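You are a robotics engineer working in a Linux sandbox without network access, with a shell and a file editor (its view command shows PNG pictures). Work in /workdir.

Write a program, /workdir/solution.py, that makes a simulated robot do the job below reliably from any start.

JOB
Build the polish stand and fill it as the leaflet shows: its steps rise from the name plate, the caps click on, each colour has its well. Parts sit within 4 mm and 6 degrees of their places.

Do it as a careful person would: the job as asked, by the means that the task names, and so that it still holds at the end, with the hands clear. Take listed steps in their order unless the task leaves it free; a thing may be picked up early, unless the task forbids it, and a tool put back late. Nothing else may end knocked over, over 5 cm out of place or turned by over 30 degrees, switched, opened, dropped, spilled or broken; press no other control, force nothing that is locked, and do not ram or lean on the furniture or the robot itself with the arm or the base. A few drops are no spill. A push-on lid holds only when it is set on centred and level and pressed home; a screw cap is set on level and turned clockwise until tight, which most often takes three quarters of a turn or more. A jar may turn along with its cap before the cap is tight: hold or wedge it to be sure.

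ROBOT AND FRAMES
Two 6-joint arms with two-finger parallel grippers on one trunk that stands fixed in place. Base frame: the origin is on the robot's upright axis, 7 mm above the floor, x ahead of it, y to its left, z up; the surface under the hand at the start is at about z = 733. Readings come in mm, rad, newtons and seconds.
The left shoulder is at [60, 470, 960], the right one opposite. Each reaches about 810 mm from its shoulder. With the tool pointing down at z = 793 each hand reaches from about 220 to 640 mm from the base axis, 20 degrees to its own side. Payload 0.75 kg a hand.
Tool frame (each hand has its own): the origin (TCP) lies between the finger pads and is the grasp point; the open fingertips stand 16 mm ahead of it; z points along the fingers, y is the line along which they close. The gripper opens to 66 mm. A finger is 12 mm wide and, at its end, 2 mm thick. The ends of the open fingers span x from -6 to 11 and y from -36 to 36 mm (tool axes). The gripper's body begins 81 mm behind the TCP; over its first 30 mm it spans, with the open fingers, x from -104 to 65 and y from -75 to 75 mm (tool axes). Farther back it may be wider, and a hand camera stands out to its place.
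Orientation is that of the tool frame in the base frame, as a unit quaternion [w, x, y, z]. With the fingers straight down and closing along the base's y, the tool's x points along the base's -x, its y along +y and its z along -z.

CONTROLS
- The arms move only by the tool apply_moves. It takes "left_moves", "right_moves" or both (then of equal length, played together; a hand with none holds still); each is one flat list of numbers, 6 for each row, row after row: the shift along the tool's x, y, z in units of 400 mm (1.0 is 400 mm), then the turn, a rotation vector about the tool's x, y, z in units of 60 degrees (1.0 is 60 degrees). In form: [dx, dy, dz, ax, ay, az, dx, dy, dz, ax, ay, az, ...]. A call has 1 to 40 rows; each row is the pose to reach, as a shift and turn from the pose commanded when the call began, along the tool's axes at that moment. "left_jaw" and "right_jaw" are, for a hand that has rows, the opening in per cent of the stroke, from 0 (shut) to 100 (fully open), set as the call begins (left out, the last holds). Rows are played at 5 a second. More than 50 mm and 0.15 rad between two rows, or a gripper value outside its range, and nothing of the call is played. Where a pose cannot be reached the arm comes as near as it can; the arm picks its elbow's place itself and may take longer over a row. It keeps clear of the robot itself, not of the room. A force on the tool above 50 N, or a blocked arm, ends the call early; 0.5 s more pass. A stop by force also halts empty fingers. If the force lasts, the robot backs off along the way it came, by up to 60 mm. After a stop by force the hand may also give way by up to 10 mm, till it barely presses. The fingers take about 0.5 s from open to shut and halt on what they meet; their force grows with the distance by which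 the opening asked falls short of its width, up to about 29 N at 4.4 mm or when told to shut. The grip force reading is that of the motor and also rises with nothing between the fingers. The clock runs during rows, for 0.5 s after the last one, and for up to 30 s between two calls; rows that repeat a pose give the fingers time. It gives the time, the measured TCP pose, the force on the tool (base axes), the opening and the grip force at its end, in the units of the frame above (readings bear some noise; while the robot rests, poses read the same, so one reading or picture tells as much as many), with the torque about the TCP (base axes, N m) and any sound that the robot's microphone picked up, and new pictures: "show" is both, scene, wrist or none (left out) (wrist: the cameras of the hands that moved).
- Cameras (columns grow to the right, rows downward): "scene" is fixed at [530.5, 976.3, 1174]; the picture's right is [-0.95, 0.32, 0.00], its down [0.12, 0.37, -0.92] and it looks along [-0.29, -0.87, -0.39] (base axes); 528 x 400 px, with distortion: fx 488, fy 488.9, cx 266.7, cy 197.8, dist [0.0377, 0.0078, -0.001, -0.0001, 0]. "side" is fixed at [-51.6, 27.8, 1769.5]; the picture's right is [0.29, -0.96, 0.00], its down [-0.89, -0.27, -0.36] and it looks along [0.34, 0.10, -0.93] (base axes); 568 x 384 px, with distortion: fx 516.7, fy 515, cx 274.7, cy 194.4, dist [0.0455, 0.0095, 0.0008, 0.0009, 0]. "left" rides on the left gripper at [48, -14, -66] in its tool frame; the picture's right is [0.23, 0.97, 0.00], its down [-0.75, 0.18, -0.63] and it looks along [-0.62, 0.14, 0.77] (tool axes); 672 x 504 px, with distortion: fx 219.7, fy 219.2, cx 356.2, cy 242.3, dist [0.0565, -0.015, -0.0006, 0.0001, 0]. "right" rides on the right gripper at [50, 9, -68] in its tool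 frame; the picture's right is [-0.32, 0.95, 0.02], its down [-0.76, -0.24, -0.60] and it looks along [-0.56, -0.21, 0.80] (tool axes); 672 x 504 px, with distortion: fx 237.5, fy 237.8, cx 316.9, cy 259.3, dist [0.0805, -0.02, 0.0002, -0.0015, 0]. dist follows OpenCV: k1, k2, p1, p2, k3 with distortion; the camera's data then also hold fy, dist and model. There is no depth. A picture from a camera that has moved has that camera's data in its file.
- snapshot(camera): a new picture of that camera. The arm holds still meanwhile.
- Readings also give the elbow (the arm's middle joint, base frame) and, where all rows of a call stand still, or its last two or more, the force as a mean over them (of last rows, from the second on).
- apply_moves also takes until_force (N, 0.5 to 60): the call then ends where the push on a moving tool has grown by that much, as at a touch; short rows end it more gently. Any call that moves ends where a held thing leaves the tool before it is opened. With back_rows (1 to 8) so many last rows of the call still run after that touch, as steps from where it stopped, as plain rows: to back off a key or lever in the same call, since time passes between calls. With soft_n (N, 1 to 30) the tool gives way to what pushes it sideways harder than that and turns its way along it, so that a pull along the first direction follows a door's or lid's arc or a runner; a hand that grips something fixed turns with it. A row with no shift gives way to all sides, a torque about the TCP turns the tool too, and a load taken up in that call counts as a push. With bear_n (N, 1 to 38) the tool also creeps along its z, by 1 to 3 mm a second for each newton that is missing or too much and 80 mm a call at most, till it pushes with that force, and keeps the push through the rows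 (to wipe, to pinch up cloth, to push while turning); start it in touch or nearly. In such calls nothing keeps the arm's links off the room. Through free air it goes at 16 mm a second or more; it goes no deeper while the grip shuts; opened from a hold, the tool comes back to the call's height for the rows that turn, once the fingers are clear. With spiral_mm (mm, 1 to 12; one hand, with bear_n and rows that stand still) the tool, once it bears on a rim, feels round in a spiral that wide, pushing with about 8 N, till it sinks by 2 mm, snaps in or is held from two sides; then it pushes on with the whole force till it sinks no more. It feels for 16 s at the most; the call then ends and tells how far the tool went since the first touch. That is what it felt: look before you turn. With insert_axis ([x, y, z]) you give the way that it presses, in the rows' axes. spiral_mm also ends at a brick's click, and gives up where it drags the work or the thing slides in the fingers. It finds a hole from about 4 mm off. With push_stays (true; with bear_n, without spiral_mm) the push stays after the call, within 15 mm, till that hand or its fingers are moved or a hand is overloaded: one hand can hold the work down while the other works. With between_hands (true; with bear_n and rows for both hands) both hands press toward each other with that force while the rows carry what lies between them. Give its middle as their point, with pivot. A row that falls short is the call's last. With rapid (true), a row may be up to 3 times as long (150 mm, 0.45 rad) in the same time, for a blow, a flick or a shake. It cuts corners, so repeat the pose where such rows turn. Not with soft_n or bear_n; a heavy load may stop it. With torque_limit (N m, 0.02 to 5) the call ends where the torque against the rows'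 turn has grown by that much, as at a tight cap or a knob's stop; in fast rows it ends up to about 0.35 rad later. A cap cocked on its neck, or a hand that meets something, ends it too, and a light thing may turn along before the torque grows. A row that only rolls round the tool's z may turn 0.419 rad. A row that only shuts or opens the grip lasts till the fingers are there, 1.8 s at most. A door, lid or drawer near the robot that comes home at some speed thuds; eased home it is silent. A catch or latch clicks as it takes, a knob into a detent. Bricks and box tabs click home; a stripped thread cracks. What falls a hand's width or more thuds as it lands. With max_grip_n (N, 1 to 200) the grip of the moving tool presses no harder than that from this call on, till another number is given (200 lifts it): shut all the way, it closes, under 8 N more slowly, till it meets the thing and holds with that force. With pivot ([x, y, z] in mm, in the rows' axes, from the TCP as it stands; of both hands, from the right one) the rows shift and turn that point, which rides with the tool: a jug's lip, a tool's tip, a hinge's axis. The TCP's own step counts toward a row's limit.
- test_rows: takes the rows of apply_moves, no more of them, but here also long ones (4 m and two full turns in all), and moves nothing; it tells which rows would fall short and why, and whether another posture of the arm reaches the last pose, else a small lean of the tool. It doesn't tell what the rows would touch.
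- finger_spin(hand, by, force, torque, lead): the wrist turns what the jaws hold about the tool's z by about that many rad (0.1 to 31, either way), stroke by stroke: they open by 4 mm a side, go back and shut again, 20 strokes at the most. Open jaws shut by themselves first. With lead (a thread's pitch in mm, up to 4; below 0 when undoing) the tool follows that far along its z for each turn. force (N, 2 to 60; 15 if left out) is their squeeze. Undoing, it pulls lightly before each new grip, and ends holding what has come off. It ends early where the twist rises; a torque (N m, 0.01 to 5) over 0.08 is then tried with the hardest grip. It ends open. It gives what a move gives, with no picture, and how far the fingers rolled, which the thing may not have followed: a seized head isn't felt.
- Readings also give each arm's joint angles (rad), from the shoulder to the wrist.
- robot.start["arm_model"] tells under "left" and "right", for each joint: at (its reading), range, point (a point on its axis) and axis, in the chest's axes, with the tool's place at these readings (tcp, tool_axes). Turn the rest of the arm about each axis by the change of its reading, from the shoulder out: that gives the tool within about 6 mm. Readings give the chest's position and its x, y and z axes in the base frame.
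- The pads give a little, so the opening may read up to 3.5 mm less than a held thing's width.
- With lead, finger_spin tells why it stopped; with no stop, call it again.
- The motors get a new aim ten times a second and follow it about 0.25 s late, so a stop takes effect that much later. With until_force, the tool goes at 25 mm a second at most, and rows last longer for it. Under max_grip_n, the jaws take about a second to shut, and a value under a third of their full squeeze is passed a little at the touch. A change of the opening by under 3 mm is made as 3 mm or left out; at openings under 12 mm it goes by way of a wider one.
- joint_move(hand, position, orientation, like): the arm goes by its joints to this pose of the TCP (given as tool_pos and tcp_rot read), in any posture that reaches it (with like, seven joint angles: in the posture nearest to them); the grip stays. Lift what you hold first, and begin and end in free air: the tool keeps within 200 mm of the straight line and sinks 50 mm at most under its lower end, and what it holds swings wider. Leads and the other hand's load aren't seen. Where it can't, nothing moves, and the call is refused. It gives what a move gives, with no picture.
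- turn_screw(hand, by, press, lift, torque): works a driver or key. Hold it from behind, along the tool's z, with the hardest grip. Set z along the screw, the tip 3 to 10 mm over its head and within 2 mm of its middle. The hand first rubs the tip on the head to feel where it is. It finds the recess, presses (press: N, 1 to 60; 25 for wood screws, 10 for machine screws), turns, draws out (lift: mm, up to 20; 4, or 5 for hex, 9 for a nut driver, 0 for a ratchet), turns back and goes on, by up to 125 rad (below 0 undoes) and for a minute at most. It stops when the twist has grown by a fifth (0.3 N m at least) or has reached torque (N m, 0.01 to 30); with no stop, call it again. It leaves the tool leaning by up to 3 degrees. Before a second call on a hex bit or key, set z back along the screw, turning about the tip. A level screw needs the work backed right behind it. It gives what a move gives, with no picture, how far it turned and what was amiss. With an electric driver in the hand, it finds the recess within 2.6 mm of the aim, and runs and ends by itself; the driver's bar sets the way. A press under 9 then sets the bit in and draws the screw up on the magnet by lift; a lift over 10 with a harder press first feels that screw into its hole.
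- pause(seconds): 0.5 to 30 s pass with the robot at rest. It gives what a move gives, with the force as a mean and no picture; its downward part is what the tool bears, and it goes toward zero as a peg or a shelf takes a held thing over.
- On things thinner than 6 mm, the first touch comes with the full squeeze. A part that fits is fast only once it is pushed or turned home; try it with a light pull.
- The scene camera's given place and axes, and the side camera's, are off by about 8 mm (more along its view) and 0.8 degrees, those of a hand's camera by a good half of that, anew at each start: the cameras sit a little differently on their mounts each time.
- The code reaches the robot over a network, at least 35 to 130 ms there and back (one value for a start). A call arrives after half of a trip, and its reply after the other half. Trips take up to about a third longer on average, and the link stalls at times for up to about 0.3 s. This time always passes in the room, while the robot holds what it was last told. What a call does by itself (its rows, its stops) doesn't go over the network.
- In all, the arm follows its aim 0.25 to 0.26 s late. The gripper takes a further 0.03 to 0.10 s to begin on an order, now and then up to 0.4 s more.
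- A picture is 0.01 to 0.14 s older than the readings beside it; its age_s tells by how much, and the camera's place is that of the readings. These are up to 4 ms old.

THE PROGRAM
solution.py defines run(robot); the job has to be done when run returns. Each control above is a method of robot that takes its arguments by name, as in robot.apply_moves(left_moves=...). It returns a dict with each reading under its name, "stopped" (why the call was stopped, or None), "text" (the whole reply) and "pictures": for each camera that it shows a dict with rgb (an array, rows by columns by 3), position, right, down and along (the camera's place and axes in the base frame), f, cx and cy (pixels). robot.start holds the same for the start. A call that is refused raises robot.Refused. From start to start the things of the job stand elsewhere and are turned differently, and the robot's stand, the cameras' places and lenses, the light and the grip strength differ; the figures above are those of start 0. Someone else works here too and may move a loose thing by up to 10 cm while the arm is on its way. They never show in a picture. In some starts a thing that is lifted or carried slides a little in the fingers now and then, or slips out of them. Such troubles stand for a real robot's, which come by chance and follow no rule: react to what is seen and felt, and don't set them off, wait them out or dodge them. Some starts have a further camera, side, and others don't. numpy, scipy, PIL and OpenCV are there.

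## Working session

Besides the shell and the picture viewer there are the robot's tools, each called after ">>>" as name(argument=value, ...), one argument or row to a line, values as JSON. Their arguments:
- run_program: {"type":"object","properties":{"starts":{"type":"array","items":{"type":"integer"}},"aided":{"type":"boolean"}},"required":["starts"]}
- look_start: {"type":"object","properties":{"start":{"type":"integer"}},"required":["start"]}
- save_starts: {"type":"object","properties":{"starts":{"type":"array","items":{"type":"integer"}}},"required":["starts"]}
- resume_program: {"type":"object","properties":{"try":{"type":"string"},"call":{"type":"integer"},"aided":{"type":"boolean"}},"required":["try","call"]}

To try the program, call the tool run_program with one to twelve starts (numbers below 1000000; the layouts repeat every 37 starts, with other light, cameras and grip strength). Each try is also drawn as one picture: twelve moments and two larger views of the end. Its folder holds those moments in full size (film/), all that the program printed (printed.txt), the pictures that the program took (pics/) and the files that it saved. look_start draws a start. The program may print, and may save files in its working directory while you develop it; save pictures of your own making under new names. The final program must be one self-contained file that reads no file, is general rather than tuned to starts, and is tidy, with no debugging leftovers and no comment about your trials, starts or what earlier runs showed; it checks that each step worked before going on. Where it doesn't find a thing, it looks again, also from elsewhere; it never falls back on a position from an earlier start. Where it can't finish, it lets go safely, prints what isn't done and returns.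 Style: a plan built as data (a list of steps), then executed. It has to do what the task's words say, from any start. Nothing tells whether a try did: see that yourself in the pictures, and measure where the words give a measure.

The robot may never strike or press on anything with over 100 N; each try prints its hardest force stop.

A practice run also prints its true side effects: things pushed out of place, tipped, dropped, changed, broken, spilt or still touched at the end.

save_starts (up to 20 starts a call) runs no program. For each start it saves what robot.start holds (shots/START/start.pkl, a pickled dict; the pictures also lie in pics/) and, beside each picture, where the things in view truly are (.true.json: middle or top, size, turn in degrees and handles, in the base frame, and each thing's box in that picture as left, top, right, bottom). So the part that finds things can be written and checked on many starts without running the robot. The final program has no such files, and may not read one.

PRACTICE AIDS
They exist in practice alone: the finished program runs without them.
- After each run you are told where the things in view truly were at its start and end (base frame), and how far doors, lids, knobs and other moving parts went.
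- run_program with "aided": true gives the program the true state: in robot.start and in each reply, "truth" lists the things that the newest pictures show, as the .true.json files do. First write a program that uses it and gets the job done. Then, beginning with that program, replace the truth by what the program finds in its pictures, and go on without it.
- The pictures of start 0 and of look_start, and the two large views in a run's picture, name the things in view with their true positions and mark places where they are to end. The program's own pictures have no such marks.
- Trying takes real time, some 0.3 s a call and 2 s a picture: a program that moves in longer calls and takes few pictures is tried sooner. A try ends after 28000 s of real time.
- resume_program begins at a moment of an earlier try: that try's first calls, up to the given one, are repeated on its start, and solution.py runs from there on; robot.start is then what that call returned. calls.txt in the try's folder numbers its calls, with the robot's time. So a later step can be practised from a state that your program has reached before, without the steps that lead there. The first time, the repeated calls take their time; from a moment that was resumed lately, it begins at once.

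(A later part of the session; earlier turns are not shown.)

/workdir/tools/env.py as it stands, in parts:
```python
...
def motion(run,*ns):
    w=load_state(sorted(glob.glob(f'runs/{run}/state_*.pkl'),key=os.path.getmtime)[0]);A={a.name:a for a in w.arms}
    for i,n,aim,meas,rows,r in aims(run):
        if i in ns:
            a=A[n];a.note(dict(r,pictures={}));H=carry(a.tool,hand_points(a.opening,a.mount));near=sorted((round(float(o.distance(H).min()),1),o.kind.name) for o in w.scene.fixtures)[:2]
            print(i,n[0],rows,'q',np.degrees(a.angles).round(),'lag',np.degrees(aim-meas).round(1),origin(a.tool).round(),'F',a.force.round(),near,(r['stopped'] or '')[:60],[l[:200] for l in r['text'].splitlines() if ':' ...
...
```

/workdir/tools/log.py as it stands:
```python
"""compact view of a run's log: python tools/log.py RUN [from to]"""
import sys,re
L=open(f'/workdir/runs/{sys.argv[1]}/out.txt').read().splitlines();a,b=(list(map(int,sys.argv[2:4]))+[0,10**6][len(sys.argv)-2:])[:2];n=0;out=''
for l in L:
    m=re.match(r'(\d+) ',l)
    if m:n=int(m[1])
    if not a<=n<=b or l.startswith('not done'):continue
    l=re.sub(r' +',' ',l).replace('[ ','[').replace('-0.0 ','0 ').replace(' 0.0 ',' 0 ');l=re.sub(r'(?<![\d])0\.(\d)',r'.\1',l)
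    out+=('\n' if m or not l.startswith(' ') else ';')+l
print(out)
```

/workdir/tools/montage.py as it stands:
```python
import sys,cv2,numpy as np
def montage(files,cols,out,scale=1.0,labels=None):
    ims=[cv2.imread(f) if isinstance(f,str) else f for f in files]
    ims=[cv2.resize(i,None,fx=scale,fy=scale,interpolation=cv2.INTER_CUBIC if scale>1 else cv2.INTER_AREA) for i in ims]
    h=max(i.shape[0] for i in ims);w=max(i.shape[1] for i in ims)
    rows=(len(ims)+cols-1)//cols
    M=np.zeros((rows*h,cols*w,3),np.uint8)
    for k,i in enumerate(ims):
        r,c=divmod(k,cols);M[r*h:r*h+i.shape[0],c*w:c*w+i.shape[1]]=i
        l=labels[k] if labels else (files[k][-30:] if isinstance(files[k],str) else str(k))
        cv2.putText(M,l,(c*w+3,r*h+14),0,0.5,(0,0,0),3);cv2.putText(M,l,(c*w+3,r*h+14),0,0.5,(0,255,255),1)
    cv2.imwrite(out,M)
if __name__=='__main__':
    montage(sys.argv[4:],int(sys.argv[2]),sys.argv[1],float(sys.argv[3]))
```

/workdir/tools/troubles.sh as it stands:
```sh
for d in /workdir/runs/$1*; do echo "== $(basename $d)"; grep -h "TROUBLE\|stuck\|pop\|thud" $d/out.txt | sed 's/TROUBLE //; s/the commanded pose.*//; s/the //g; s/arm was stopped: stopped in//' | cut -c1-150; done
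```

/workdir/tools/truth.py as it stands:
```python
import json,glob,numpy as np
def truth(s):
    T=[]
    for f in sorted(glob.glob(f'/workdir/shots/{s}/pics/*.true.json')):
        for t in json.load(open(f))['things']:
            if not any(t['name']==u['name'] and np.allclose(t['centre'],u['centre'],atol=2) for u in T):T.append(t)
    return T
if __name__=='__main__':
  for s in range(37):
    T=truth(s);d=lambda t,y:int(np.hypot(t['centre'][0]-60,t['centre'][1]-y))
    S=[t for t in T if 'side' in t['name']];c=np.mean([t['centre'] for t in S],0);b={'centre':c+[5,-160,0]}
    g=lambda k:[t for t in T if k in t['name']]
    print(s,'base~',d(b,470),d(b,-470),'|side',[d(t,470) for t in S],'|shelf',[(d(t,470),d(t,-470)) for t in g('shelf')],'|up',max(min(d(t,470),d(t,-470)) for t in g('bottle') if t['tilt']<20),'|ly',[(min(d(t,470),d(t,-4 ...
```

>>> run_program(
  starts=[541,550,551,552,553,554,555,556,557,558,559,560],
  aided=true,
)

```text
start 541: the program ran to its end; ended at 1152 s after 502 calls; force stops 0; side effects: none; picture: runs/034_start541/film.png
truly, at the start (base frame, mm): stepped side middle [460.0, 353.0, 806.0], turned 88.0 degrees; stepped side middle [458.0, 305.0, 806.0], turned 88.0 degrees; bamboo shelf middle [328.0, 511.0, 756.0], turned 85.0 degrees; gel polish bottle middle [469.0, -52.0, 784.0], turned 100.0 degrees; gel polish bottle middle [366.0, -255.0, 753.0], turned -6.0 degrees; gel polish bottle middle [596.0, 174.0, 758.0], turned 94.0 degrees; bamboo shelf middle [316.0, 168.0, 757.0], turned 88.0 degrees; gel polish bottle middle [556.0, 145.0, 784.0], turned 48.0 degrees; gel polish bottle middle [423.0, -236.0, 754.0], turned -163.0 degrees; gel polish bottle middle [474.0, 17.0, 784.0], turned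 149.0 degrees; bamboo shelf middle [311.0, -37.0, 757.0], turned 84.0 degrees; gel polish bottle middle [517.0, -18.0, 784.0], turned 89.0 degrees; gel polish bottle middle [374.0, -7.0, 784.0], turned 56.0 degrees; gel polish bottle middle [461.0, -253.0, 754.0], turned 177.0 degrees; peg cap middle [563.0, 345.0, 756.0], turned 42.0 degrees; peg cap middle [407.0, 477.0, 756.0], turned -144.0 degrees
truly, at the end (base frame, mm): stepped side middle [456.0, 243.0, 809.0], turned -93.0 degrees; stepped side middle [448.0, 85.0, 809.0], turned -93.0 degrees; bamboo shelf middle [452.0, 164.0, 820.0], turned 87.0 degrees; gel polish bottle middle [410.0, 210.0, 822.0], turned -177.0 degrees; gel polish bottle middle [407.0, 167.0, 822.0], turned 126.0 degrees; gel polish bottle middle [404.0, 123.0, 822.0], turned 126.0 degrees; bamboo shelf middle [407.0, 167.0, 790.0], turned 87.0 degrees; gel polish bottle middle [455.0, 208.0, 852.0], turned 94.0 degrees; gel polish bottle middle [452.0, 165.0, 852.0], turned -104.0 degrees; gel polish bottle middle [450.0, 121.0, 852.0], turned -152.0 degrees; bamboo shelf middle [498.0, 162.0, 850.0], turned 87.0 degrees; gel polish bottle middle [501.0, 205.0, 881.0], turned 15.0 degrees; gel polish bottle middle [498.0, 162.0, 881.0], turned 165.0 degrees; gel polish bottle middle [495.0, 119.0, 881.0], turned 20.0 degrees; peg cap middle [493.0, 82.0, 863.0], turned 11.0 degrees; peg cap middle [403.0, 87.0, 804.0], turned -62.0 degrees
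1 troubles; ALL DONE cpu 60 mem 227

start 550: the program ran to its end; ended at 942 s after 419 calls; force stops 0; side effects: none; picture: runs/034_start550/film.png
truly, at the start (base frame, mm): stepped side middle [471.0, 245.0, 813.0], turned 87.0 degrees; stepped side middle [468.0, 198.0, 813.0], turned 87.0 degrees; bamboo shelf middle [385.0, 406.0, 762.0], turned 5.0 degrees; gel polish bottle middle [391.0, -175.0, 792.0], turned -72.0 degrees; gel polish bottle middle [337.0, -300.0, 782.0], turned 11.0 degrees; gel polish bottle middle [488.0, -168.0, 792.0], turned -26.0 degrees; bamboo shelf middle [329.0, 79.0, 765.0], turned 85.0 degrees; gel polish bottle middle [538.0, -117.0, 792.0], turned 58.0 degrees; gel polish bottle middle [452.0, -129.0, 792.0], turned -62.0 degrees; gel polish bottle middle [528.0, -258.0, 792.0], turned 65.0 degrees; bamboo shelf middle [320.0, -166.0, 765.0], turned 84.0 degrees; gel polish bottle middle [400.0, -62.0, 792.0], turned 10.0 degrees; gel polish bottle middle [445.0, -71.0, 792.0], turned -40.0 degrees; gel polish bottle middle [427.0, -258.0, 792.0], turned 177.0 degrees; peg cap middle [571.0, 427.0, 755.0], turned 87.0 degrees; peg cap middle [564.0, 221.0, 764.0], turned 47.0 degrees
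truly, at the end (base frame, mm): stepped side middle [463.0, 138.0, 816.0], turned -93.0 degrees; stepped side middle [454.0, -17.0, 816.0], turned -93.0 degrees; bamboo shelf middle [458.0, 60.0, 827.0], turned 87.0 degrees; gel polish bottle middle [416.0, 106.0, 829.0], turned -3.0 degrees; gel polish bottle middle [414.0, 64.0, 829.0], turned 89.0 degrees; gel polish bottle middle [411.0, 21.0, 829.0], turned 4.0 degrees; bamboo shelf middle [414.0, 63.0, 798.0], turned 87.0 degrees; gel polish bottle middle [461.0, 103.0, 858.0], turned -9.0 degrees; gel polish bottle middle [457.0, 60.0, 858.0], turned 22.0 degrees; gel polish bottle middle [455.0, 18.0, 858.0], turned 139.0 degrees; bamboo shelf middle [502.0, 57.0, 856.0], turned -93.0 degrees; gel polish bottle middle [505.0, 100.0, 887.0], turned -29.0 degrees; gel polish bottle middle [502.0, 58.0, 887.0], turned -86.0 degrees; gel polish bottle middle [500.0, 14.0, 887.0], turned -115.0 degrees; peg cap middle [463.0, 138.0, 840.0], turned 169.0 degrees; peg cap middle [498.0, -20.0, 869.0], turned 59.0 degrees
0 troubles; ALL DONE cpu 47 mem 227

start 551: the program ran to its end; ended at 1134 s after 474 calls; force stops 0; side effects: none; picture: runs/034_start551/film.png
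truly, at the start (base frame, mm): stepped side middle [458.0, 191.0, 816.0], turned 92.0 degrees; stepped side middle [460.0, 143.0, 816.0], turned 92.0 degrees; bamboo shelf middle [319.0, 215.0, 767.0], turned 92.0 degrees; gel polish bottle middle [564.0, -16.0, 795.0], turned 139.0 degrees; gel polish bottle middle [566.0, -301.0, 795.0], turned 14.0 degrees; gel polish bottle middle [394.0, -136.0, 795.0], turned 43.0 degrees; bamboo shelf middle [291.0, 4.0, 765.0], turned -91.0 degrees; gel polish bottle middle [412.0, -247.0, 795.0], turned 29.0 degrees; gel polish bottle middle [427.0, -308.0, 795.0], turned 10.0 degrees; gel polish bottle middle [476.0, -302.0, 795.0], turned 135.0 degrees; bamboo shelf middle [348.0, -217.0, 767.0], turned 93.0 degrees; gel polish bottle middle [549.0, -149.0, 795.0], turned 58.0 degrees; gel polish bottle middle [468.0, -190.0, 795.0], turned -162.0 degrees; gel polish bottle middle [622.0, -199.0, 771.0], turned 100.0 degrees; peg cap middle [432.0, 386.0, 756.0], turned -76.0 degrees; peg cap middle [359.0, 381.0, 756.0], turned -52.0 degrees
truly, at the end (base frame, mm): stepped side middle [459.0, 80.0, 819.0], turned -88.0 degrees; stepped side middle [465.0, -79.0, 819.0], turned -88.0 degrees; bamboo shelf middle [416.0, -1.0, 801.0], turned -88.0 degrees; gel polish bottle middle [414.0, 42.0, 833.0], turned 123.0 degrees; gel polish bottle middle [415.0, -2.0, 833.0], turned -13.0 degrees; gel polish bottle middle [417.0, -45.0, 833.0], turned 179.0 degrees; bamboo shelf middle [508.0, 3.0, 861.0], turned -88.0 degrees; gel polish bottle middle [460.0, 45.0, 863.0], turned -3.0 degrees; gel polish bottle middle [463.0, 2.0, 863.0], turned -51.0 degrees; gel polish bottle middle [464.0, -43.0, 863.0], turned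 122.0 degrees; bamboo shelf middle [462.0, 1.0, 831.0], turned -88.0 degrees; gel polish bottle middle [506.0, 47.0, 893.0], turned 54.0 degrees; gel polish bottle middle [508.0, 3.0, 893.0], turned -113.0 degrees; gel polish bottle middle [509.0, -40.0, 893.0], turned -34.0 degrees; peg cap middle [413.0, 79.0, 815.0], turned 51.0 degrees; peg cap middle [465.0, -79.0, 844.0], turned 5.0 degrees
1 troubles; ALL DONE cpu 61 mem 228

start 552: the program ran to its end; ended at 1015 s after 432 calls; force stops 0; side effects: none; picture: runs/034_start552/film.png
truly, at the start (base frame, mm): stepped side middle [455.0, 252.0, 802.0], turned 91.0 degrees; stepped side middle [456.0, 207.0, 802.0], turned 91.0 degrees; bamboo shelf middle [303.0, 304.0, 755.0], turned 89.0 degrees; gel polish bottle middle [526.0, -50.0, 781.0], turned -16.0 degrees; gel polish bottle middle [371.0, -275.0, 772.0], turned -114.0 degrees; gel polish bottle middle [411.0, -128.0, 781.0], turned 175.0 degrees; bamboo shelf middle [331.0, 87.0, 755.0], turned 85.0 degrees; gel polish bottle middle [532.0, -221.0, 781.0], turned 122.0 degrees; gel polish bottle middle [502.0, -122.0, 781.0], turned -30.0 degrees; gel polish bottle middle [616.0, -111.0, 764.0], turned -104.0 degrees; bamboo shelf middle [329.0, -144.0, 755.0], turned -92.0 degrees; gel polish bottle middle [424.0, -77.0, 781.0], turned -9.0 degrees; gel polish bottle middle [460.0, -288.0, 772.0], turned 98.0 degrees; gel polish bottle middle [581.0, 43.0, 772.0], turned 38.0 degrees; peg cap middle [514.0, 427.0, 745.0], turned 4.0 degrees; peg cap middle [575.0, 323.0, 745.0], turned -13.0 degrees
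truly, at the end (base frame, mm): stepped side middle [452.0, 151.0, 805.0], turned -89.0 degrees; stepped side middle [456.0, 0.0, 805.0], turned -89.0 degrees; bamboo shelf middle [454.0, 76.0, 815.0], turned -89.0 degrees; gel polish bottle middle [409.0, 116.0, 817.0], turned -29.0 degrees; gel polish bottle middle [410.0, 74.0, 817.0], turned 157.0 degrees; gel polish bottle middle [411.0, 33.0, 817.0], turned -95.0 degrees; bamboo shelf middle [410.0, 74.0, 787.0], turned 91.0 degrees; gel polish bottle middle [453.0, 118.0, 846.0], turned 84.0 degrees; gel polish bottle middle [454.0, 77.0, 846.0], turned -59.0 degrees; gel polish bottle middle [455.0, 34.0, 846.0], turned -100.0 degrees; bamboo shelf middle [497.0, 77.0, 844.0], turned -89.0 degrees; gel polish bottle middle [496.0, 120.0, 874.0], turned 64.0 degrees; gel polish bottle middle [497.0, 78.0, 874.0], turned 54.0 degrees; gel polish bottle middle [498.0, 35.0, 874.0], turned 10.0 degrees; peg cap middle [409.0, 150.0, 800.0], turned 108.0 degrees; peg cap middle [456.0, 0.0, 828.0], turned -42.0 degrees
0 troubles; ALL DONE cpu 51 mem 227

start 553: the program ran to its end; ended at 968 s after 421 calls; force stops 0; side effects: none; picture: runs/034_start553/film.png
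truly, at the start (base frame, mm): stepped side middle [391.0, 306.0, 798.0], turned 96.0 degrees; stepped side middle [395.0, 260.0, 798.0], turned 96.0 degrees; bamboo shelf middle [463.0, 505.0, 741.0], turned 177.0 degrees; gel polish bottle middle [526.0, -14.0, 778.0], turned -7.0 degrees; gel polish bottle middle [514.0, -167.0, 778.0], turned 119.0 degrees; gel polish bottle middle [364.0, -89.0, 778.0], turned -4.0 degrees; bamboo shelf middle [278.0, 109.0, 751.0], turned 96.0 degrees; gel polish bottle middle [474.0, -236.0, 768.0], turned -19.0 degrees; gel polish bottle middle [390.0, -158.0, 778.0], turned 20.0 degrees; gel polish bottle middle [359.0, -23.0, 778.0], turned 101.0 degrees; bamboo shelf middle [310.0, -105.0, 751.0], turned 101.0 degrees; gel polish bottle middle [529.0, -72.0, 778.0], turned 63.0 degrees; gel polish bottle middle [508.0, 124.0, 778.0], turned -144.0 degrees; gel polish bottle middle [470.0, -60.0, 778.0], turned -36.0 degrees; peg cap middle [282.0, 411.0, 750.0], turned 55.0 degrees; peg cap middle [379.0, 422.0, 750.0], turned -122.0 degrees
truly, at the end (base frame, mm): stepped side middle [401.0, 199.0, 801.0], turned -84.0 degrees; stepped side middle [417.0, 46.0, 801.0], turned -84.0 degrees; bamboo shelf middle [409.0, 123.0, 812.0], turned 96.0 degrees; gel polish bottle middle [361.0, 160.0, 814.0], turned -19.0 degrees; gel polish bottle middle [365.0, 117.0, 814.0], turned -158.0 degrees; gel polish bottle middle [369.0, 76.0, 814.0], turned 50.0 degrees; bamboo shelf middle [365.0, 117.0, 783.0], turned -84.0 degrees; gel polish bottle middle [404.0, 164.0, 843.0], turned 46.0 degrees; gel polish bottle middle [408.0, 122.0, 843.0], turned 102.0 degrees; gel polish bottle middle [413.0, 81.0, 843.0], turned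 144.0 degrees; bamboo shelf middle [452.0, 127.0, 841.0], turned 96.0 degrees; gel polish bottle middle [449.0, 169.0, 872.0], turned -73.0 degrees; gel polish bottle middle [452.0, 127.0, 872.0], turned 146.0 degrees; gel polish bottle middle [456.0, 86.0, 872.0], turned -3.0 degrees; peg cap middle [461.0, 51.0, 854.0], turned -105.0 degrees; peg cap middle [373.0, 42.0, 797.0], turned 62.0 degrees
0 troubles; ALL DONE cpu 49 mem 227

start 554: the program ran to its end; ended at 1088 s after 461 calls; force stops 0; side effects: none; picture: runs/034_start554/film.png
truly, at the start (base frame, mm): stepped side middle [406.0, 154.0, 798.0], turned 103.0 degrees; stepped side middle [415.0, 85.0, 799.0], turned 95.0 degrees; bamboo shelf middle [280.0, 156.0, 750.0], turned 96.0 degrees; gel polish bottle middle [396.0, -360.0, 777.0], turned -92.0 degrees; gel polish bottle middle [552.0, -346.0, 777.0], turned 122.0 degrees; gel polish bottle middle [375.0, -267.0, 777.0], turned -101.0 degrees; bamboo shelf middle [300.0, -60.0, 750.0], turned 108.0 degrees; gel polish bottle middle [461.0, -238.0, 777.0], turned 94.0 degrees; gel polish bottle middle [374.0, -195.0, 777.0], turned -80.0 degrees; gel polish bottle middle [528.0, -224.0, 777.0], turned 123.0 degrees; bamboo shelf middle [316.0, -300.0, 750.0], turned 104.0 degrees; gel polish bottle middle [489.0, -375.0, 777.0], turned 156.0 degrees; gel polish bottle middle [531.0, -170.0, 777.0], turned -103.0 degrees; gel polish bottle middle [491.0, -180.0, 777.0], turned -179.0 degrees; peg cap middle [263.0, 320.0, 739.0], turned 63.0 degrees; peg cap middle [521.0, 47.0, 749.0], turned 127.0 degrees
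truly, at the end (base frame, mm): stepped side middle [435.0, -132.0, 801.0], turned -84.0 degrees; stepped side middle [418.0, 24.0, 801.0], turned -84.0 degrees; bamboo shelf middle [471.0, -49.0, 842.0], turned -84.0 degrees; gel polish bottle middle [377.0, -16.0, 815.0], turned 102.0 degrees; gel polish bottle middle [381.0, -59.0, 815.0], turned -55.0 degrees; gel polish bottle middle [385.0, -102.0, 815.0], turned -69.0 degrees; bamboo shelf middle [381.0, -59.0, 783.0], turned -84.0 degrees; gel polish bottle middle [421.0, -11.0, 844.0], turned 177.0 degrees; gel polish bottle middle [425.0, -55.0, 844.0], turned -54.0 degrees; gel polish bottle middle [430.0, -98.0, 844.0], turned 149.0 degrees; bamboo shelf middle [426.0, -55.0, 813.0], turned 96.0 degrees; gel polish bottle middle [466.0, -7.0, 874.0], turned 26.0 degrees; gel polish bottle middle [471.0, -50.0, 874.0], turned 172.0 degrees; gel polish bottle middle [476.0, -92.0, 874.0], turned 171.0 degrees; peg cap middle [418.0, 24.0, 826.0], turned -97.0 degrees; peg cap middle [463.0, 29.0, 856.0], turned 129.0 degrees
2 troubles; ALL DONE cpu 50 mem 227

start 555: the program ran to its end; ended at 1014 s after 424 calls; force stops 0; side effects: none; picture: runs/034_start555/film.png
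truly, at the start (base frame, mm): stepped side middle [349.0, 341.0, 797.0], turned 90.0 degrees; stepped side middle [350.0, 295.0, 797.0], turned 90.0 degrees; bamboo shelf middle [217.0, 368.0, 750.0], turned -88.0 degrees; gel polish bottle middle [309.0, 18.0, 776.0], turned 141.0 degrees; gel polish bottle middle [280.0, -31.0, 776.0], turned 91.0 degrees; gel polish bottle middle [433.0, -57.0, 776.0], turned -52.0 degrees; bamboo shelf middle [232.0, 142.0, 750.0], turned 93.0 degrees; gel polish bottle middle [451.0, -257.0, 747.0], turned -179.0 degrees; gel polish bottle middle [373.0, -146.0, 776.0], turned 99.0 degrees; gel polish bottle middle [307.0, -138.0, 776.0], turned 28.0 degrees; bamboo shelf middle [229.0, -65.0, 750.0], turned 89.0 degrees; gel polish bottle middle [449.0, 25.0, 776.0], turned 80.0 degrees; gel polish bottle middle [379.0, 14.0, 776.0], turned -2.0 degrees; gel polish bottle middle [337.0, -31.0, 776.0], turned 145.0 degrees; peg cap middle [417.0, 541.0, 740.0], turned -80.0 degrees; peg cap middle [470.0, 418.0, 740.0], turned -35.0 degrees
truly, at the end (base frame, mm): stepped side middle [349.0, 235.0, 800.0], turned -89.0 degrees; stepped side middle [350.0, 82.0, 800.0], turned -89.0 degrees; bamboo shelf middle [393.0, 159.0, 839.0], turned -89.0 degrees; gel polish bottle middle [305.0, 200.0, 813.0], turned -100.0 degrees; gel polish bottle middle [305.0, 158.0, 813.0], turned 119.0 degrees; gel polish bottle middle [306.0, 116.0, 813.0], turned -96.0 degrees; bamboo shelf middle [305.0, 158.0, 782.0], turned -89.0 degrees; gel polish bottle middle [348.0, 201.0, 841.0], turned -12.0 degrees; gel polish bottle middle [349.0, 159.0, 841.0], turned -145.0 degrees; gel polish bottle middle [351.0, 117.0, 841.0], turned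 -31.0 degrees; bamboo shelf middle [350.0, 159.0, 811.0], turned 91.0 degrees; gel polish bottle middle [392.0, 200.0, 870.0], turned -116.0 degrees; gel polish bottle middle [392.0, 158.0, 870.0], turned -169.0 degrees; gel polish bottle middle [393.0, 116.0, 870.0], turned 17.0 degrees; peg cap middle [349.0, 235.0, 824.0], turned -168.0 degrees; peg cap middle [350.0, 82.0, 824.0], turned 136.0 degrees
1 troubles; ALL DONE cpu 55 mem 228

start 556: the program ran to its end; ended at 1174 s after 467 calls; force stops 0; side effects: none; picture: runs/034_start556/film.png
truly, at the start (base frame, mm): stepped side middle [482.0, 308.0, 806.0], turned 97.0 degrees; stepped side middle [491.0, 244.0, 806.0], turned 94.0 degrees; bamboo shelf middle [315.0, 409.0, 758.0], turned -6.0 degrees; gel polish bottle middle [507.0, -53.0, 785.0], turned 149.0 degrees; gel polish bottle middle [440.0, -235.0, 776.0], turned -25.0 degrees; gel polish bottle middle [603.0, 105.0, 785.0], turned 132.0 degrees; bamboo shelf middle [343.0, 119.0, 758.0], turned 102.0 degrees; gel polish bottle middle [462.0, -83.0, 785.0], turned 66.0 degrees; gel polish bottle middle [584.0, -267.0, 755.0], turned 15.0 degrees; gel polish bottle middle [621.0, -24.0, 785.0], turned -86.0 degrees; bamboo shelf middle [395.0, -114.0, 758.0], turned 95.0 degrees; gel polish bottle middle [612.0, -86.0, 785.0], turned -117.0 degrees; gel polish bottle middle [506.0, -235.0, 776.0], turned -26.0 degrees; gel polish bottle middle [437.0, -31.0, 785.0], turned 124.0 degrees; peg cap middle [495.0, 353.0, 758.0], turned 66.0 degrees; peg cap middle [522.0, 494.0, 748.0], turned -71.0 degrees
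truly, at the end (base frame, mm): stepped side middle [493.0, 203.0, 809.0], turned -83.0 degrees; stepped side middle [512.0, 51.0, 809.0], turned -83.0 degrees; bamboo shelf middle [458.0, 122.0, 791.0], turned 97.0 degrees; gel polish bottle middle [453.0, 164.0, 821.0], turned -162.0 degrees; gel polish bottle middle [458.0, 122.0, 821.0], turned -78.0 degrees; gel polish bottle middle [463.0, 80.0, 821.0], turned 84.0 degrees; bamboo shelf middle [502.0, 127.0, 819.0], turned -83.0 degrees; gel polish bottle middle [496.0, 169.0, 850.0], turned 128.0 degrees; gel polish bottle middle [502.0, 127.0, 850.0], turned 177.0 degrees; gel polish bottle middle [507.0, 85.0, 850.0], turned -74.0 degrees; bamboo shelf middle [547.0, 133.0, 848.0], turned 97.0 degrees; gel polish bottle middle [541.0, 175.0, 879.0], turned -78.0 degrees; gel polish bottle middle [547.0, 132.0, 879.0], turned -129.0 degrees; gel polish bottle middle [551.0, 92.0, 879.0], turned 108.0 degrees; peg cap middle [468.0, 46.0, 804.0], turned 29.0 degrees; peg cap middle [555.0, 56.0, 861.0], turned 158.0 degrees
1 troubles; ALL DONE cpu 56 mem 228

start 557: the program ran to its end; ended at 1170 s after 468 calls; force stops 1, the hardest at 50 N; side effects: ps cap00 is still touched; ps shelf0 is still touched; picture: runs/034_start557/film.png
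truly, at the start (base frame, mm): stepped side middle [506.0, 138.0, 805.0], turned 85.0 degrees; stepped side middle [502.0, 91.0, 805.0], turned 85.0 degrees; bamboo shelf middle [417.0, 265.0, 756.0], turned 172.0 degrees; gel polish bottle middle [582.0, -157.0, 783.0], turned 144.0 degrees; gel polish bottle middle [393.0, -184.0, 783.0], turned -95.0 degrees; gel polish bottle middle [404.0, -324.0, 783.0], turned -50.0 degrees; bamboo shelf middle [371.0, -51.0, 756.0], turned 83.0 degrees; gel polish bottle middle [242.0, -429.0, 752.0], turned 4.0 degrees; gel polish bottle middle [517.0, -263.0, 783.0], turned -116.0 degrees; gel polish bottle middle [409.0, -236.0, 783.0], turned -86.0 degrees; bamboo shelf middle [333.0, -253.0, 756.0], turned -94.0 degrees; gel polish bottle middle [506.0, -186.0, 783.0], turned -159.0 degrees; gel polish bottle middle [570.0, -198.0, 783.0], turned -4.0 degrees; gel polish bottle middle [443.0, -401.0, 774.0], turned -28.0 degrees; peg cap middle [393.0, 208.0, 755.0], turned -174.0 degrees; peg cap middle [589.0, -35.0, 755.0], turned -30.0 degrees
truly, at the end (base frame, mm): stepped side middle [353.0, 81.0, 804.0], turned 4.0 degrees; stepped side middle [504.0, 120.0, 817.0], turned 3.0 degrees; bamboo shelf middle [428.0, 100.0, 822.0], turned 14.0 degrees; gel polish bottle middle [609.0, -138.0, 752.0], turned -149.0 degrees; gel polish bottle middle [357.0, -184.0, 783.0], turned -99.0 degrees; gel polish bottle middle [357.0, -325.0, 783.0], turned -54.0 degrees; bamboo shelf middle [417.0, 182.0, 756.0], turned 69.0 degrees; gel polish bottle middle [434.0, -343.0, 783.0], turned 148.0 degrees; gel polish bottle middle [474.0, -277.0, 783.0], turned -120.0 degrees; gel polish bottle middle [369.0, -238.0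, 783.0], turned -91.0 degrees; bamboo shelf middle [432.0, 55.0, 792.0], turned -166.0 degrees; gel polish bottle middle [468.0, -200.0, 783.0], turned -163.0 degrees; gel polish bottle middle [532.0, -213.0, 783.0], turned -8.0 degrees; gel polish bottle middle [441.0, -408.0, 774.0], turned -28.0 degrees; peg cap middle [356.0, 36.0, 799.0], turned -21.0 degrees; peg cap middle [476.0, -383.0, 757.0], turned -25.0 degrees
24 troubles; not done: find the parts cpu 127 mem 228

start 558: the program ran to its end; ended at 971 s after 411 calls; force stops 0; side effects: none; picture: runs/034_start558/film.png
truly, at the start (base frame, mm): stepped side middle [418.0, 223.0, 810.0], turned 91.0 degrees; stepped side middle [419.0, 177.0, 810.0], turned 91.0 degrees; bamboo shelf middle [298.0, 239.0, 762.0], turned 84.0 degrees; gel polish bottle middle [455.0, -178.0, 789.0], turned 124.0 degrees; gel polish bottle middle [460.0, -138.0, 789.0], turned -150.0 degrees; gel polish bottle middle [547.0, -102.0, 779.0], turned 126.0 degrees; bamboo shelf middle [295.0, 36.0, 762.0], turned 91.0 degrees; gel polish bottle middle [339.0, -303.0, 779.0], turned -111.0 degrees; gel polish bottle middle [384.0, -91.0, 789.0], turned 132.0 degrees; gel polish bottle middle [508.0, 112.0, 789.0], turned -165.0 degrees; bamboo shelf middle [296.0, -177.0, 762.0], turned 91.0 degrees; gel polish bottle middle [411.0, -247.0, 789.0], turned -41.0 degrees; gel polish bottle middle [446.0, -305.0, 779.0], turned 11.0 degrees; gel polish bottle middle [347.0, -192.0, 789.0], turned 71.0 degrees; peg cap middle [529.0, 347.0, 752.0], turned -106.0 degrees; peg cap middle [393.0, 424.0, 752.0], turned 12.0 degrees
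truly, at the end (base frame, mm): stepped side middle [413.0, 120.0, 813.0], turned -88.0 degrees; stepped side middle [418.0, -33.0, 813.0], turned -88.0 degrees; bamboo shelf middle [415.0, 44.0, 823.0], turned -88.0 degrees; gel polish bottle middle [369.0, 83.0, 825.0], turned 66.0 degrees; gel polish bottle middle [370.0, 40.0, 825.0], turned 139.0 degrees; gel polish bottle middle [371.0, -2.0, 825.0], turned 81.0 degrees; bamboo shelf middle [371.0, 41.0, 795.0], turned 92.0 degrees; gel polish bottle middle [414.0, 86.0, 854.0], turned -18.0 degrees; gel polish bottle middle [414.0, 43.0, 854.0], turned -152.0 degrees; gel polish bottle middle [416.0, 2.0, 854.0], turned -1.0 degrees; bamboo shelf middle [459.0, 44.0, 852.0], turned -88.0 degrees; gel polish bottle middle [457.0, 87.0, 883.0], turned -52.0 degrees; gel polish bottle middle [459.0, 44.0, 883.0], turned 124.0 degrees; gel polish bottle middle [460.0, 2.0, 883.0], turned 114.0 degrees; peg cap middle [457.0, 121.0, 865.0], turned -88.0 degrees; peg cap middle [413.0, 120.0, 837.0], turned 179.0 degrees
0 troubles; ALL DONE cpu 47 mem 227

start 559: the program ran to its end; ended at 1170 s after 503 calls; force stops 0; side effects: none; picture: runs/034_start559/film.png
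truly, at the start (base frame, mm): stepped side middle [459.0, 106.0, 805.0], turned 96.0 degrees; stepped side middle [464.0, 60.0, 805.0], turned 96.0 degrees; bamboo shelf middle [297.0, 171.0, 757.0], turned -60.0 degrees; gel polish bottle middle [507.0, -299.0, 784.0], turned -170.0 degrees; gel polish bottle middle [526.0, -448.0, 774.0], turned 25.0 degrees; gel polish bottle middle [625.0, -138.0, 753.0], turned 90.0 degrees; bamboo shelf middle [332.0, -55.0, 757.0], turned 94.0 degrees; gel polish bottle middle [435.0, -269.0, 784.0], turned -172.0 degrees; gel polish bottle middle [481.0, -246.0, 784.0], turned 39.0 degrees; gel polish bottle middle [564.0, -330.0, 784.0], turned -58.0 degrees; bamboo shelf middle [380.0, -301.0, 757.0], turned 106.0 degrees; gel polish bottle middle [626.0, -408.0, 774.0], turned -101.0 degrees; gel polish bottle middle [632.0, -213.0, 754.0], turned -83.0 degrees; gel polish bottle middle [556.0, -244.0, 784.0], turned 134.0 degrees; peg cap middle [338.0, 187.0, 756.0], turned 145.0 degrees; peg cap middle [499.0, 293.0, 747.0], turned -175.0 degrees
truly, at the end (base frame, mm): stepped side middle [482.0, -156.0, 808.0], turned -85.0 degrees; stepped side middle [469.0, -3.0, 808.0], turned -85.0 degrees; bamboo shelf middle [519.0, -76.0, 847.0], turned -85.0 degrees; gel polish bottle middle [427.0, -42.0, 820.0], turned 13.0 degrees; gel polish bottle middle [431.0, -83.0, 820.0], turned -179.0 degrees; gel polish bottle middle [435.0, -126.0, 820.0], turned -89.0 degrees; bamboo shelf middle [431.0, -84.0, 790.0], turned 95.0 degrees; gel polish bottle middle [471.0, -38.0, 849.0], turned -140.0 degrees; gel polish bottle middle [474.0, -81.0, 849.0], turned 36.0 degrees; gel polish bottle middle [478.0, -123.0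, 849.0], turned -42.0 degrees; bamboo shelf middle [475.0, -80.0, 818.0], turned 95.0 degrees; gel polish bottle middle [515.0, -35.0, 878.0], turned -48.0 degrees; gel polish bottle middle [519.0, -76.0, 878.0], turned 53.0 degrees; gel polish bottle middle [523.0, -119.0, 878.0], turned 163.0 degrees; peg cap middle [438.0, -160.0, 803.0], turned 72.0 degrees; peg cap middle [482.0, -156.0, 832.0], turned 160.0 degrees
0 troubles; ALL DONE cpu 61 mem 228

start 560: the program ran to its end; ended at 1170 s after 505 calls; force stops 0; side effects: none; picture: runs/034_start560/film.png
truly, at the start (base frame, mm): stepped side middle [411.0, 416.0, 807.0], turned 93.0 degrees; stepped side middle [413.0, 372.0, 807.0], turned 93.0 degrees; bamboo shelf middle [615.0, 384.0, 823.0], turned -25.0 degrees; gel polish bottle middle [593.0, 141.0, 759.0], turned -95.0 degrees; gel polish bottle middle [366.0, -134.0, 778.0], turned 120.0 degrees; gel polish bottle middle [373.0, 19.0, 787.0], turned 124.0 degrees; bamboo shelf middle [296.0, 216.0, 761.0], turned 94.0 degrees; gel polish bottle middle [417.0, -134.0, 778.0], turned -89.0 degrees; gel polish bottle middle [471.0, 2.0, 787.0], turned 139.0 degrees; gel polish bottle middle [450.0, 88.0, 787.0], turned -67.0 degrees; bamboo shelf middle [317.0, 22.0, 761.0], turned 101.0 degrees; gel polish bottle middle [350.0, 101.0, 787.0], turned -101.0 degrees; gel polish bottle middle [310.0, -107.0, 778.0], turned 114.0 degrees; gel polish bottle middle [549.0, 31.0, 778.0], turned 126.0 degrees; peg cap middle [257.0, 538.0, 761.0], turned 35.0 degrees; peg cap middle [353.0, 632.0, 752.0], turned -146.0 degrees
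truly, at the end (base frame, mm): stepped side middle [415.0, 313.0, 810.0], turned -87.0 degrees; stepped side middle [421.0, 165.0, 810.0], turned -87.0 degrees; bamboo shelf middle [460.0, 242.0, 848.0], turned 93.0 degrees; gel polish bottle middle [373.0, 278.0, 822.0], turned -103.0 degrees; gel polish bottle middle [375.0, 237.0, 822.0], turned -146.0 degrees; gel polish bottle middle [377.0, 196.0, 822.0], turned -143.0 degrees; bamboo shelf middle [375.0, 237.0, 793.0], turned 93.0 degrees; gel polish bottle middle [415.0, 280.0, 850.0], turned 4.0 degrees; gel polish bottle middle [417.0, 240.0, 850.0], turned 171.0 degrees; gel polish bottle middle [419.0, 200.0, 850.0], turned -57.0 degrees; bamboo shelf middle [417.0, 240.0, 821.0], turned 93.0 degrees; gel polish bottle middle [458.0, 282.0, 878.0], turned -135.0 degrees; gel polish bottle middle [459.0, 242.0, 878.0], turned 137.0 degrees; gel polish bottle middle [461.0, 200.0, 878.0], turned 102.0 degrees; peg cap middle [415.0, 313.0, 833.0], turned -108.0 degrees; peg cap middle [372.0, 311.0, 806.0], turned 3.0 degrees
2 troubles; ALL DONE cpu 65 mem 228
```

```bash
cd /workdir; sh tools/troubles.sh 034 | cut -c1-170
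```

```text
== 034_start541
213  put on right cap of bottom shelf: cap is not where it was
== 034_start550
== 034_start551
151  fit bottom shelf: shelf does not sit right
== 034_start552
== 034_start553
== 034_start554
173  click on right cap of bottom shelf: cap did not click
248  put on left cap of middle shelf: cap is not where it was
== 034_start555
215  put on left cap of middle shelf: cap is not where it was
== 034_start556
363  put in middle bottle of middle shelf: bottle does not sit right
== 034_start557
186  put on right cap of bottom shelf: right arm stopped in row 3 (right hand): held thing left tool; 
194  put on right cap of bottom shelf: cap is not where it was
248  put on right cap of middle shelf: right arm stopped in row 3 (right hand): force on tool passed its limit at 50 N (readings are from after stop);
297  fit middle shelf: stand is not where it was
318  fit middle shelf: stand is not where it was
396  fit bottom shelf: left arm was held up
400  find parts: left arm was held up
    HEARD pop
404  find parts: left arm was held up
408  find parts: left arm was held up
412  find parts: left arm was held up
416  find parts: left arm was held up
420  find parts: left arm was held up
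424  find parts: left arm was held up
428  find parts: left arm was held up
432  find parts: left arm was held up
436  take hands away: left arm was held up
440  take hands away: left arm was held up
444  take hands away: left arm was held up
448  take hands away: left arm was held up
452  take hands away: left arm was held up
456  take hands away: left arm was held up
460  take hands away: left arm was held up
464  take hands away: left arm was held up
468  take hands away: left arm was held up
== 034_start558
== 034_start559
== 034_start560
118  fit left side: side does not go in
271  put on right cap of middle shelf: cap is not where it was
```

```bash
cd /workdir && python tools/log.py 034_start557 176 402 | cut -c1-900; ./py - <<'E'
from env import *
motion('034_start557',*range(238,252))
E
```

```text
180 STEP put on the right cap of the bottom shelf cpu 36
180 HOP cap [539.7 -359.0 761.1] yaw 84.7 tilt .5 s 1.024 sup .72 n 127 1.0 r g[0 0 6] w15 t0>0 [431 -120 801]; refit cap [-6.2 .5 0 .0 0 -.1] .37 24; refit cap [0 -.1 -.1 .1 0 -.1] .34 28; closed 13.1 [1.6 -.5 1.4 -.1 -.3 .0]; [] 34.732177089930225
186 TROUBLE put on the right cap of the bottom shelf: the right arm stopped in row 3 (right hand): the held thing left the tool; the commanded pose is now the measured one
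186 STEP find the parts cpu 37; stand [1.3 -3.1 -.4 -.1 0 -.0] .68 317; refit bottle [2.1 .4 .3 0 .1 -.1] .73 38; refit bottle [-.7 -.4 .4 -.6 .2 .5] .72 96; refit bottle [1.6 -1.7 .7 -.2 -.2 1.1] .83 43
193 STOCK 4 [0, 0, 0, 0]
193 STEP put on the right cap of the bottom shelf cpu 38
193 HOP cap [435.1 -120.0 806.1] yaw -5.3 tilt 2.2 s 1.024 sup .50 n 18 1.3 r g[0 0 6] w15 t2>0 [432 -123 801]; refit cap [2.3 -.5 -.1 0 0 -.0] .22 21
194 TROUBLE put on the right cap of the bottom shelf: the cap is not where it was
194 STEP find the parts cpu 38; stand [-.5 2.0 -.3 .1 -.5 .1] .79 1610; refit bottle [.5 .4 -.1 .4 -.1 .7] .78 51; refit bottle [-.3 1.0 .3 .2 -.1 .3] .75 78; refit cap [1.1 1.2 .7 0 0 .1] .25 62
200 STOCK 4 [0, 0, 0, 0]
200 STEP put on the right cap of the bottom shelf cpu 39
200 HOP cap [377.0 105.7 760.6] yaw 10.2 tilt .2 s 1.024 sup .75 n 130 1.6 r g[1 0 6] w15 t30>31 [432 -121 801]; refit cap [-.4 .9 .4 0 0 -.4] .68 29; refit cap [-.4 -.5 0 .0 0 .3] .67 32; closed 14.7 [0 -.3 -.2 0 .4 -.2]; load [.2 0 -.1 0 -.2 .0] .86 14; stand [-1.4 1.5 -.2 .1 .4 .6] .84 312; refit shelf [.0 0 .0 0 0 -.1] .83 128; load [-.4 0 -.3 0 0 -.0] .65 13; stand [0 -.1 .4 0 0 .1] .80 293; refit shelf [.0 0 0 0 0 -.1] .72 144; above [-1.0 .6 9.8 .1 .1 -.2]; in 2.2 [-1.3 1.0 2.7 .2 -.2 -.2] [-3.0 -2.4 4.5]; let go [-1.3 1.0 2.7 .2 -.2 -.2] seen [-.1 0 1.8 -.7 -.4 -.3] .59 62; stand [.0 -.3 -.4 0 .1 -.3] .79 267
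213 STEP click on the right cap of the bottom shelf cpu 41; stand [.5 -.7 .2 -.1 .1 -.0] .69 287; refit shelf [0 .1 -.1 0 0 .1] .72 186
216 press right [.0 0 -1.0] [.3 .6 1.0 0 .1 .0]; HEARD snap; push 8 [-.6 -.3 -2.8] [-.1 -.1 10.3]
219 STEP put on the left cap of the bottom shelf cpu 41
219 HOP cap [390.9 209.2 760.4] yaw -1.1 tilt .1 s 1.024 sup .84 n 100 1.1 l g[0 0 6] w15 t15>15 [444 35 801]; refit cap [.9 .3 0 0 0 -.0] .63 22; refit cap [.0 -.2 0 -.1 .1 -.4] .69 27; closed 14.7 [.8 -.2 -.2 -.1 -.2 .0]; load [-.1 0 -.3 0 .1 -.0] .73 14; stand [.2 -1.0 .2 .1 -.5 -.1] .91 393; refit shelf [.2 .2 .1 0 0 .1] .84 179; load [0 0 -.1 0 -.1 .0] .54 14; stand [-.1 0 -.2 .1 .2 .1] .87 313; refit shelf [.2 .2 .1 -.1 .1 .2] .78 184; above [-.4 .1 9.3 -.1 .1 .2]; in 2.2 [.4 1.3 1.6 .1 0 .1] [-5.5 6.1 3.6]; let go [.4 1.3 1.6 .1 0 .1] seen [.5 .9 1.6 .4 -.6 .1] .63 57; stand [.1 .4 .4 -.1 -.2 -.0] .89 388
233 STEP click on the left cap of the bottom shelf cpu 42; stand [.7 .6 -.9 -.1 .6 .2] .68 171; refit shelf [-.1 0 0 0 0 -.0] .82 121
236 press left [.1 -.1 -1.0] [.1 -.3 1.0 0 0 -.1]; HEARD snap; push 8 [-.6 .8 -2.5] [-3.6 3.7 12.1]
239 STEP put on the right cap of the middle shelf cpu 42
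239 HOP cap [532.3 -357.1 756.3] yaw 3.0 tilt .1 s 1.024 sup .61 n 21 1.7 r g[0 0 6] w15 t0>0 [478 -125 829]; refit cap [1.4 -1.3 -.1 0 0 -.1] .47 25; refit cap [-.2 0 0 0 0 .1] .48 28; closed 14.5 [.5 -.3 1.4 -.3 0 -.5]; [] 266.17668172130055
248 TROUBLE put on the right cap of the middle shelf: the right arm stopped in row 3 (right hand): the force on the tool passed its limit at 50 N (the readings are from after the stop); the commanded pose is now the measured one
248 STEP find the parts cpu 43; stand [-1.5 -6.8 .3 0 .0 .6] .13 293; refit bottle [-.8 2.4 .2 0 .1 .1] .09 38; refit bottle [-.3 .7 0 -.1 -.4 -.1] .07 216; refit bottle [2.2 -1.0 -.6 -.2 -.3 1.3] .22 134; refit bottle [-1.3 -6.8 -.3 -.2 -.2 1.3] .62 289; refit bottle [1.6 3.6 .3 0 -.2 .1] .19 74; refit bottle [-.2 -1.2 .1 0 0 .7] .08 310; refit bottle [.0 -1.7 -.1 0 .0 .1] .03 74; refit bottle [-2.3 3.5 .2 0 .2 .1] .06 285; stand [-.3 -.8 -.1 0 .1 1.5] .08 1698; refit shelf [-1.0 -2.8 0 -.1 0 .7] .07 659; refit shelf [2.2 1.2 -.8 -.4 0 .3] .07 594; refit bottle [1.4 -2.8 -.1 .1 0 .0] .07 106; refit cap [-4.0 .1 -.2 0 0 -.1] .25 45; refit cap [-1.2 -1.4 .1 0 0 .0] .20 22; refit cap [-4.0 -1.2 .1 0 0 -.2] .25 55
289 STOCK 35 [0, 0, 0, 0]
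289 STEP fit the middle shelf cpu 64
289 HOP shelf [500.4 -61.9 853.1] yaw -9.2 tilt .4 s 1.024 sup .80 n 1059 1.2 r g[0 0 6] w42 t15>15 [484 -47 816]; refit shelf [-.2 .4 .5 -.1 .2 -.0] .80 221; refit shelf [.0 -.1 -.4 -.2 0 .0] .80 237; closed 42.6 [.2 -1.0 -.5 0 .1 .0]; load [-.6 0 .2 0 -1.4 .1] .79 236; stand [6.6 -1.1 -1.8 -.1 0 -4.0] .27 42; load [-.5 -.2 -.1 -.1 -8.9 .0] .81 256; stand [1.6 -.8 .4 0 .1 -.4] .04 75
297 TROUBLE fit the middle shelf: the stand is not where it was
297 STEP find the parts cpu 70; load [-.3 .2 .1 0 .3 .1] .83 255; let go [.1 -.9 -.2 -.1 0 .1] seen [0 -.8 -.1 0 -.1 .1] .81 497; stand [-1.8 -1.0 -1.0 -.1 .1 -.4] .08 715; refit cap [-3.0 -.4 -.3 0 .0 .1] .34 27; refit cap [-1.8 -.4 -1.1 0 0 -.2] .19 81; refit bottle [.6 -.3 .2 -.1 .1 .4] .83 44
310 STOCK 4 [0, 0, 0, 0]
310 STEP fit the middle shelf cpu 73
310 HOP shelf [500.4 -63.1 853.2] yaw 170.7 tilt .7 s 1.024 sup .80 n 1059 1.1 r g[0 0 6] w42 t15>15 [484 -47 816]; refit shelf [-.2 .7 0 -.1 .1 .2] .79 219; refit shelf [.3 .1 -.2 0 .1 -.0] .82 237; closed 42.6 [.1 -1.3 -3.2 -.2 .1 -.0]; load [.1 0 -.6 0 -2.5 .2] .80 239; stand [7.0 -4.2 -1.3 -.1 0 -3.0] .13 32; load [-.9 -.1 0 0 -8.4 .0] .82 257; stand [2.3 .9 .4 0 .1 .2] .04 64
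318 TROUBLE fit the middle shelf: the stand is not where it was
318 STEP find the parts cpu 79; load [-.1 .1 0 0 -.1 .1] .85 258; let go [.1 0 .1 .2 0 -.3] seen [-.2 -.1 .4 .1 .4 -.3] .80 497; stand [-.9 -1.2 -.7 -.1 .1 -.4] .08 731; refit shelf [-1.9 2.7 .3 .4 .1 -.8] .07 530; refit cap [1.9 -.1 -.2 0 0 -.0] .24 26; refit bottle [-.2 -.2 .1 -.2 .1 1.7] .87 43
331 STOCK 4 [0, 0, 0, 0]
331 STEP fit the bottom shelf cpu 84
331 HOP shelf [500.6 -63.2 853.2] yaw 170.4 tilt .7 s 1.024 sup .80 n 1059 2.6 l g[0 25 6] w42 t45>45 [385 188 755]; refit shelf [-.1 .1 -.2 .1 .1 .2] .83 215; refit shelf [.3 -.2 0 0 .1 .0] .84 237; closed 42.8 [.7 1.8 -1.1 .3 .1 .1]; load [-1.3 .5 -1.1 .2 -.1 -.3] .93 241; let go [.8 .2 -.5 -.1 .1 .2] seen [.9 .2 -.6 -.1 -.4 .1] .94 473; pulled [-12.0 -20.4 -1.0 .3 -.4 .2] [12.3 15.6 -3.3]; stand [1.6 1.6 .1 0 0 -.3] .09 281; refit side [-2.2 -.9 -1.5 -.7 -.6 -2.4] .27 277; refit side [-.5 3.1 -.7 -.4 .6 -.1] .18 234; refit cap [-2.4 -2.2 -.3 0 .0 .4] .21 71; refit bottle [-.3 -.3 .2 -.1 .4 -.1] .74 55; refit bottle [.5 -.1 0 -.1 .1 -.0] .88 40; refit bottle [.8 -.3 0 .2 -.7 -1.3] .70 32; refit shelf [4.1 -1.7 0 -.4 -.8 1.0] .25 610; refit bottle [-.5 -.2 -.1 .1 .1 -.7] .79 57; refit bottle [.2 .2 .1 .2 .1 .4] .60 61; refit cap [-1.2 -4.8 .4 -.1 0 .6] .68 73; refit shelf [-3.6 -3.2 .2 
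388 STOCK 35 [1, 0, 0, 0]
388 HOP cap [420.0 24.5 808.1] yaw 8.8 tilt .3 s 1.024 sup .63 n 147 1.3 l g[0 0 6] w15 t15>15 [351 47 754]; refit cap [-.3 -.3 -.1 0 0 .0] .55 23; refit cap [-.1 -.3 -.1 0 0 -.4] .52 27; closed 14.5 [1.0 -.3 -.7 0 0 -.1]
396 TROUBLE fit the bottom shelf: the left arm was held up
396 STEP find the parts cpu 125
400 TROUBLE find the parts: the left arm was held up
400 STEP find the parts cpu 125; HEARD pop
238 l 1 q [-49.  50.  57.   2.  62.  -1.] lag [ 0.1 -1.3 -0.4 -0.1  0.1  0.1] [449.  30. 831.] F [-0.  1.  2.] [(43.4, 'base'), (67.0, 'rack')]  ["left joints allow a turn about the tool's z of: [2.967, -2.967]"]
239 l 6 q [-49.  48.  56.   2.  65.  -1.] lag [-0.  -2.1 -1.3  0.1  0.5 -0.1] [448.  30. 850.] F [ 1. -0. -8.] [(62.8, 'base'), (81.2, 'rack')]  ["left joints allow a turn about the tool's z of: [2.967, -2.967]"]
240 l 15 q [ -1. -17. 108.   2.  88.  -1.] lag [ 0.6 -0.6  0.   0.1 -0.2  0.4] [ 327.  467. 1063.] F [ 8. -1.  2.] [(83.0, 'trunk'), (301.3, 'basin')]  ["left joints allow a turn about the tool's z of: [2.967, -2.967]"]
241 r 11 q [ 15.  39.  83.  -3.  58. -34.] lag [-0.  -0.7 -0.2 -0.1 -0.2  0. ] [ 532. -353.  801.] F [-7. -2.  4.] [(75.1, 'leaflet'), (173.7, 'base')]  ["right joints allow a turn about the tool's z of: [3.665, -2.443]"]
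242 r 4 q [ 14.  41.  83.  -3.  55. -34.] lag [-0.  -0.5 -0.4 -0.5 -0.3  0.4] [ 536. -355.  784.] F [-8. -2.  4.] [(68.1, 'leaflet'), (165.7, 'base')]  ["right joints allow a turn about the tool's z of: [3.491, -2.443]"]
243 r 3 q [ 14.  42.  83.  -3.  54. -34.] lag [ 0.2 -0.5  0.2 -0.5 -0.5  0.3] [ 536. -356.  773.] F [0. 1. 4.] [(64.4, 'leaflet'), (158.7, 'base')]  ["right joints allow a turn about the tool's z of: [3.665, -2.443]"]
244 r 4 q [ 14.  43.  83.  -3.  54. -33.] lag [ 0.  -0.3  0.3  0.3 -0.8 -0.5] [ 536. -356.  769.] F [ 4.  1. 12.] [(62.4, 'leaflet'), (155.1, 'base')]  ["right joints allow a turn about the tool's z of: [3.491, -2.443]"]
245 r 3 q [ 14.  43.  83.  -3.  54. -33.] lag [ 0.  -0.2  0.2  0.3 -0.6 -0.7] [ 537. -356.  769.] F [-6. -2. 11.] [(62.5, 'leaflet'), (155.4, 'base')]  ["right joints allow a turn about the tool's z of: [3.491, -2.443]"]
246 r 6 q [ 14.  43.  83.  -3.  57. -33.] lag [ 0.  -5.3 -1.2 -0.   0.4 -0.1] [ 525. -359.  770.] F [ 18.   4. -34.] [(66.4, 'leaflet'), (152.9, 'base')]  ["right joints allow a turn about the tool's z of: [3.491, -2.443]"]
247 r 7 q [ 14.  43.  83.  -3.  62. -33.] lag [-0.3 -6.1 -1.6  0.1  0.8 -0.3] [ 511. -362.  774.] F [ 19.   6. -39.] [(71.4, 'leaflet'), (150.7, 'base')]  ["right joints allow a turn about the tool's z of: [3.491, -2.443]"]
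248 r 24 q [ 14.  42.  82.  -3.  68. -33.] lag [  26.4   -0.4  -21.1    0.4    7.9 -101.9] [ 499. -365.  785.] F [5. 1. 1.] [(77.1, 'leaflet'), (153.0, 'base')] stopped in row 3 (right hand): the force on the tool passed  ["right joints allow a turn about the tool's z of: [3.491, -2.443]", 'stopped in row 3 (right hand): the force on the tool passed its limit at 50 N (the readings are from after the stop); the commanded pose is now the measured one']
249 r 2 q [ 14.  42.  82.  -3.  68. -33.] lag [  26.4   -0.5  -21.2    0.3    8.1 -101.9] [ 500. -365.  784.] F [4. 1. 3.] [(76.9, 'leaflet'), (152.9, 'base')]  ["right joints allow a turn about the tool's z of: [3.491, -2.443]"]
250 l 0 q [ -1. -17. 108.   2.  88.  -1.] lag [-0.  -0.6 -0.4 -0.   0.   0.1] [ 327.  468. 1063.] F [-0. -2. -3.] [(83.0, 'trunk'), (301.3, 'basin')]  []
251 r 0 q [ 14.  42.  82.  -3.  68. -33.] lag [-0.  -1.2 -0.5 -0.   0.1 -0. ] [ 500. -365.  784.] F [-5. -1. -2.] [(77.0, 'leaflet'), (152.8, 'base')]  []
```

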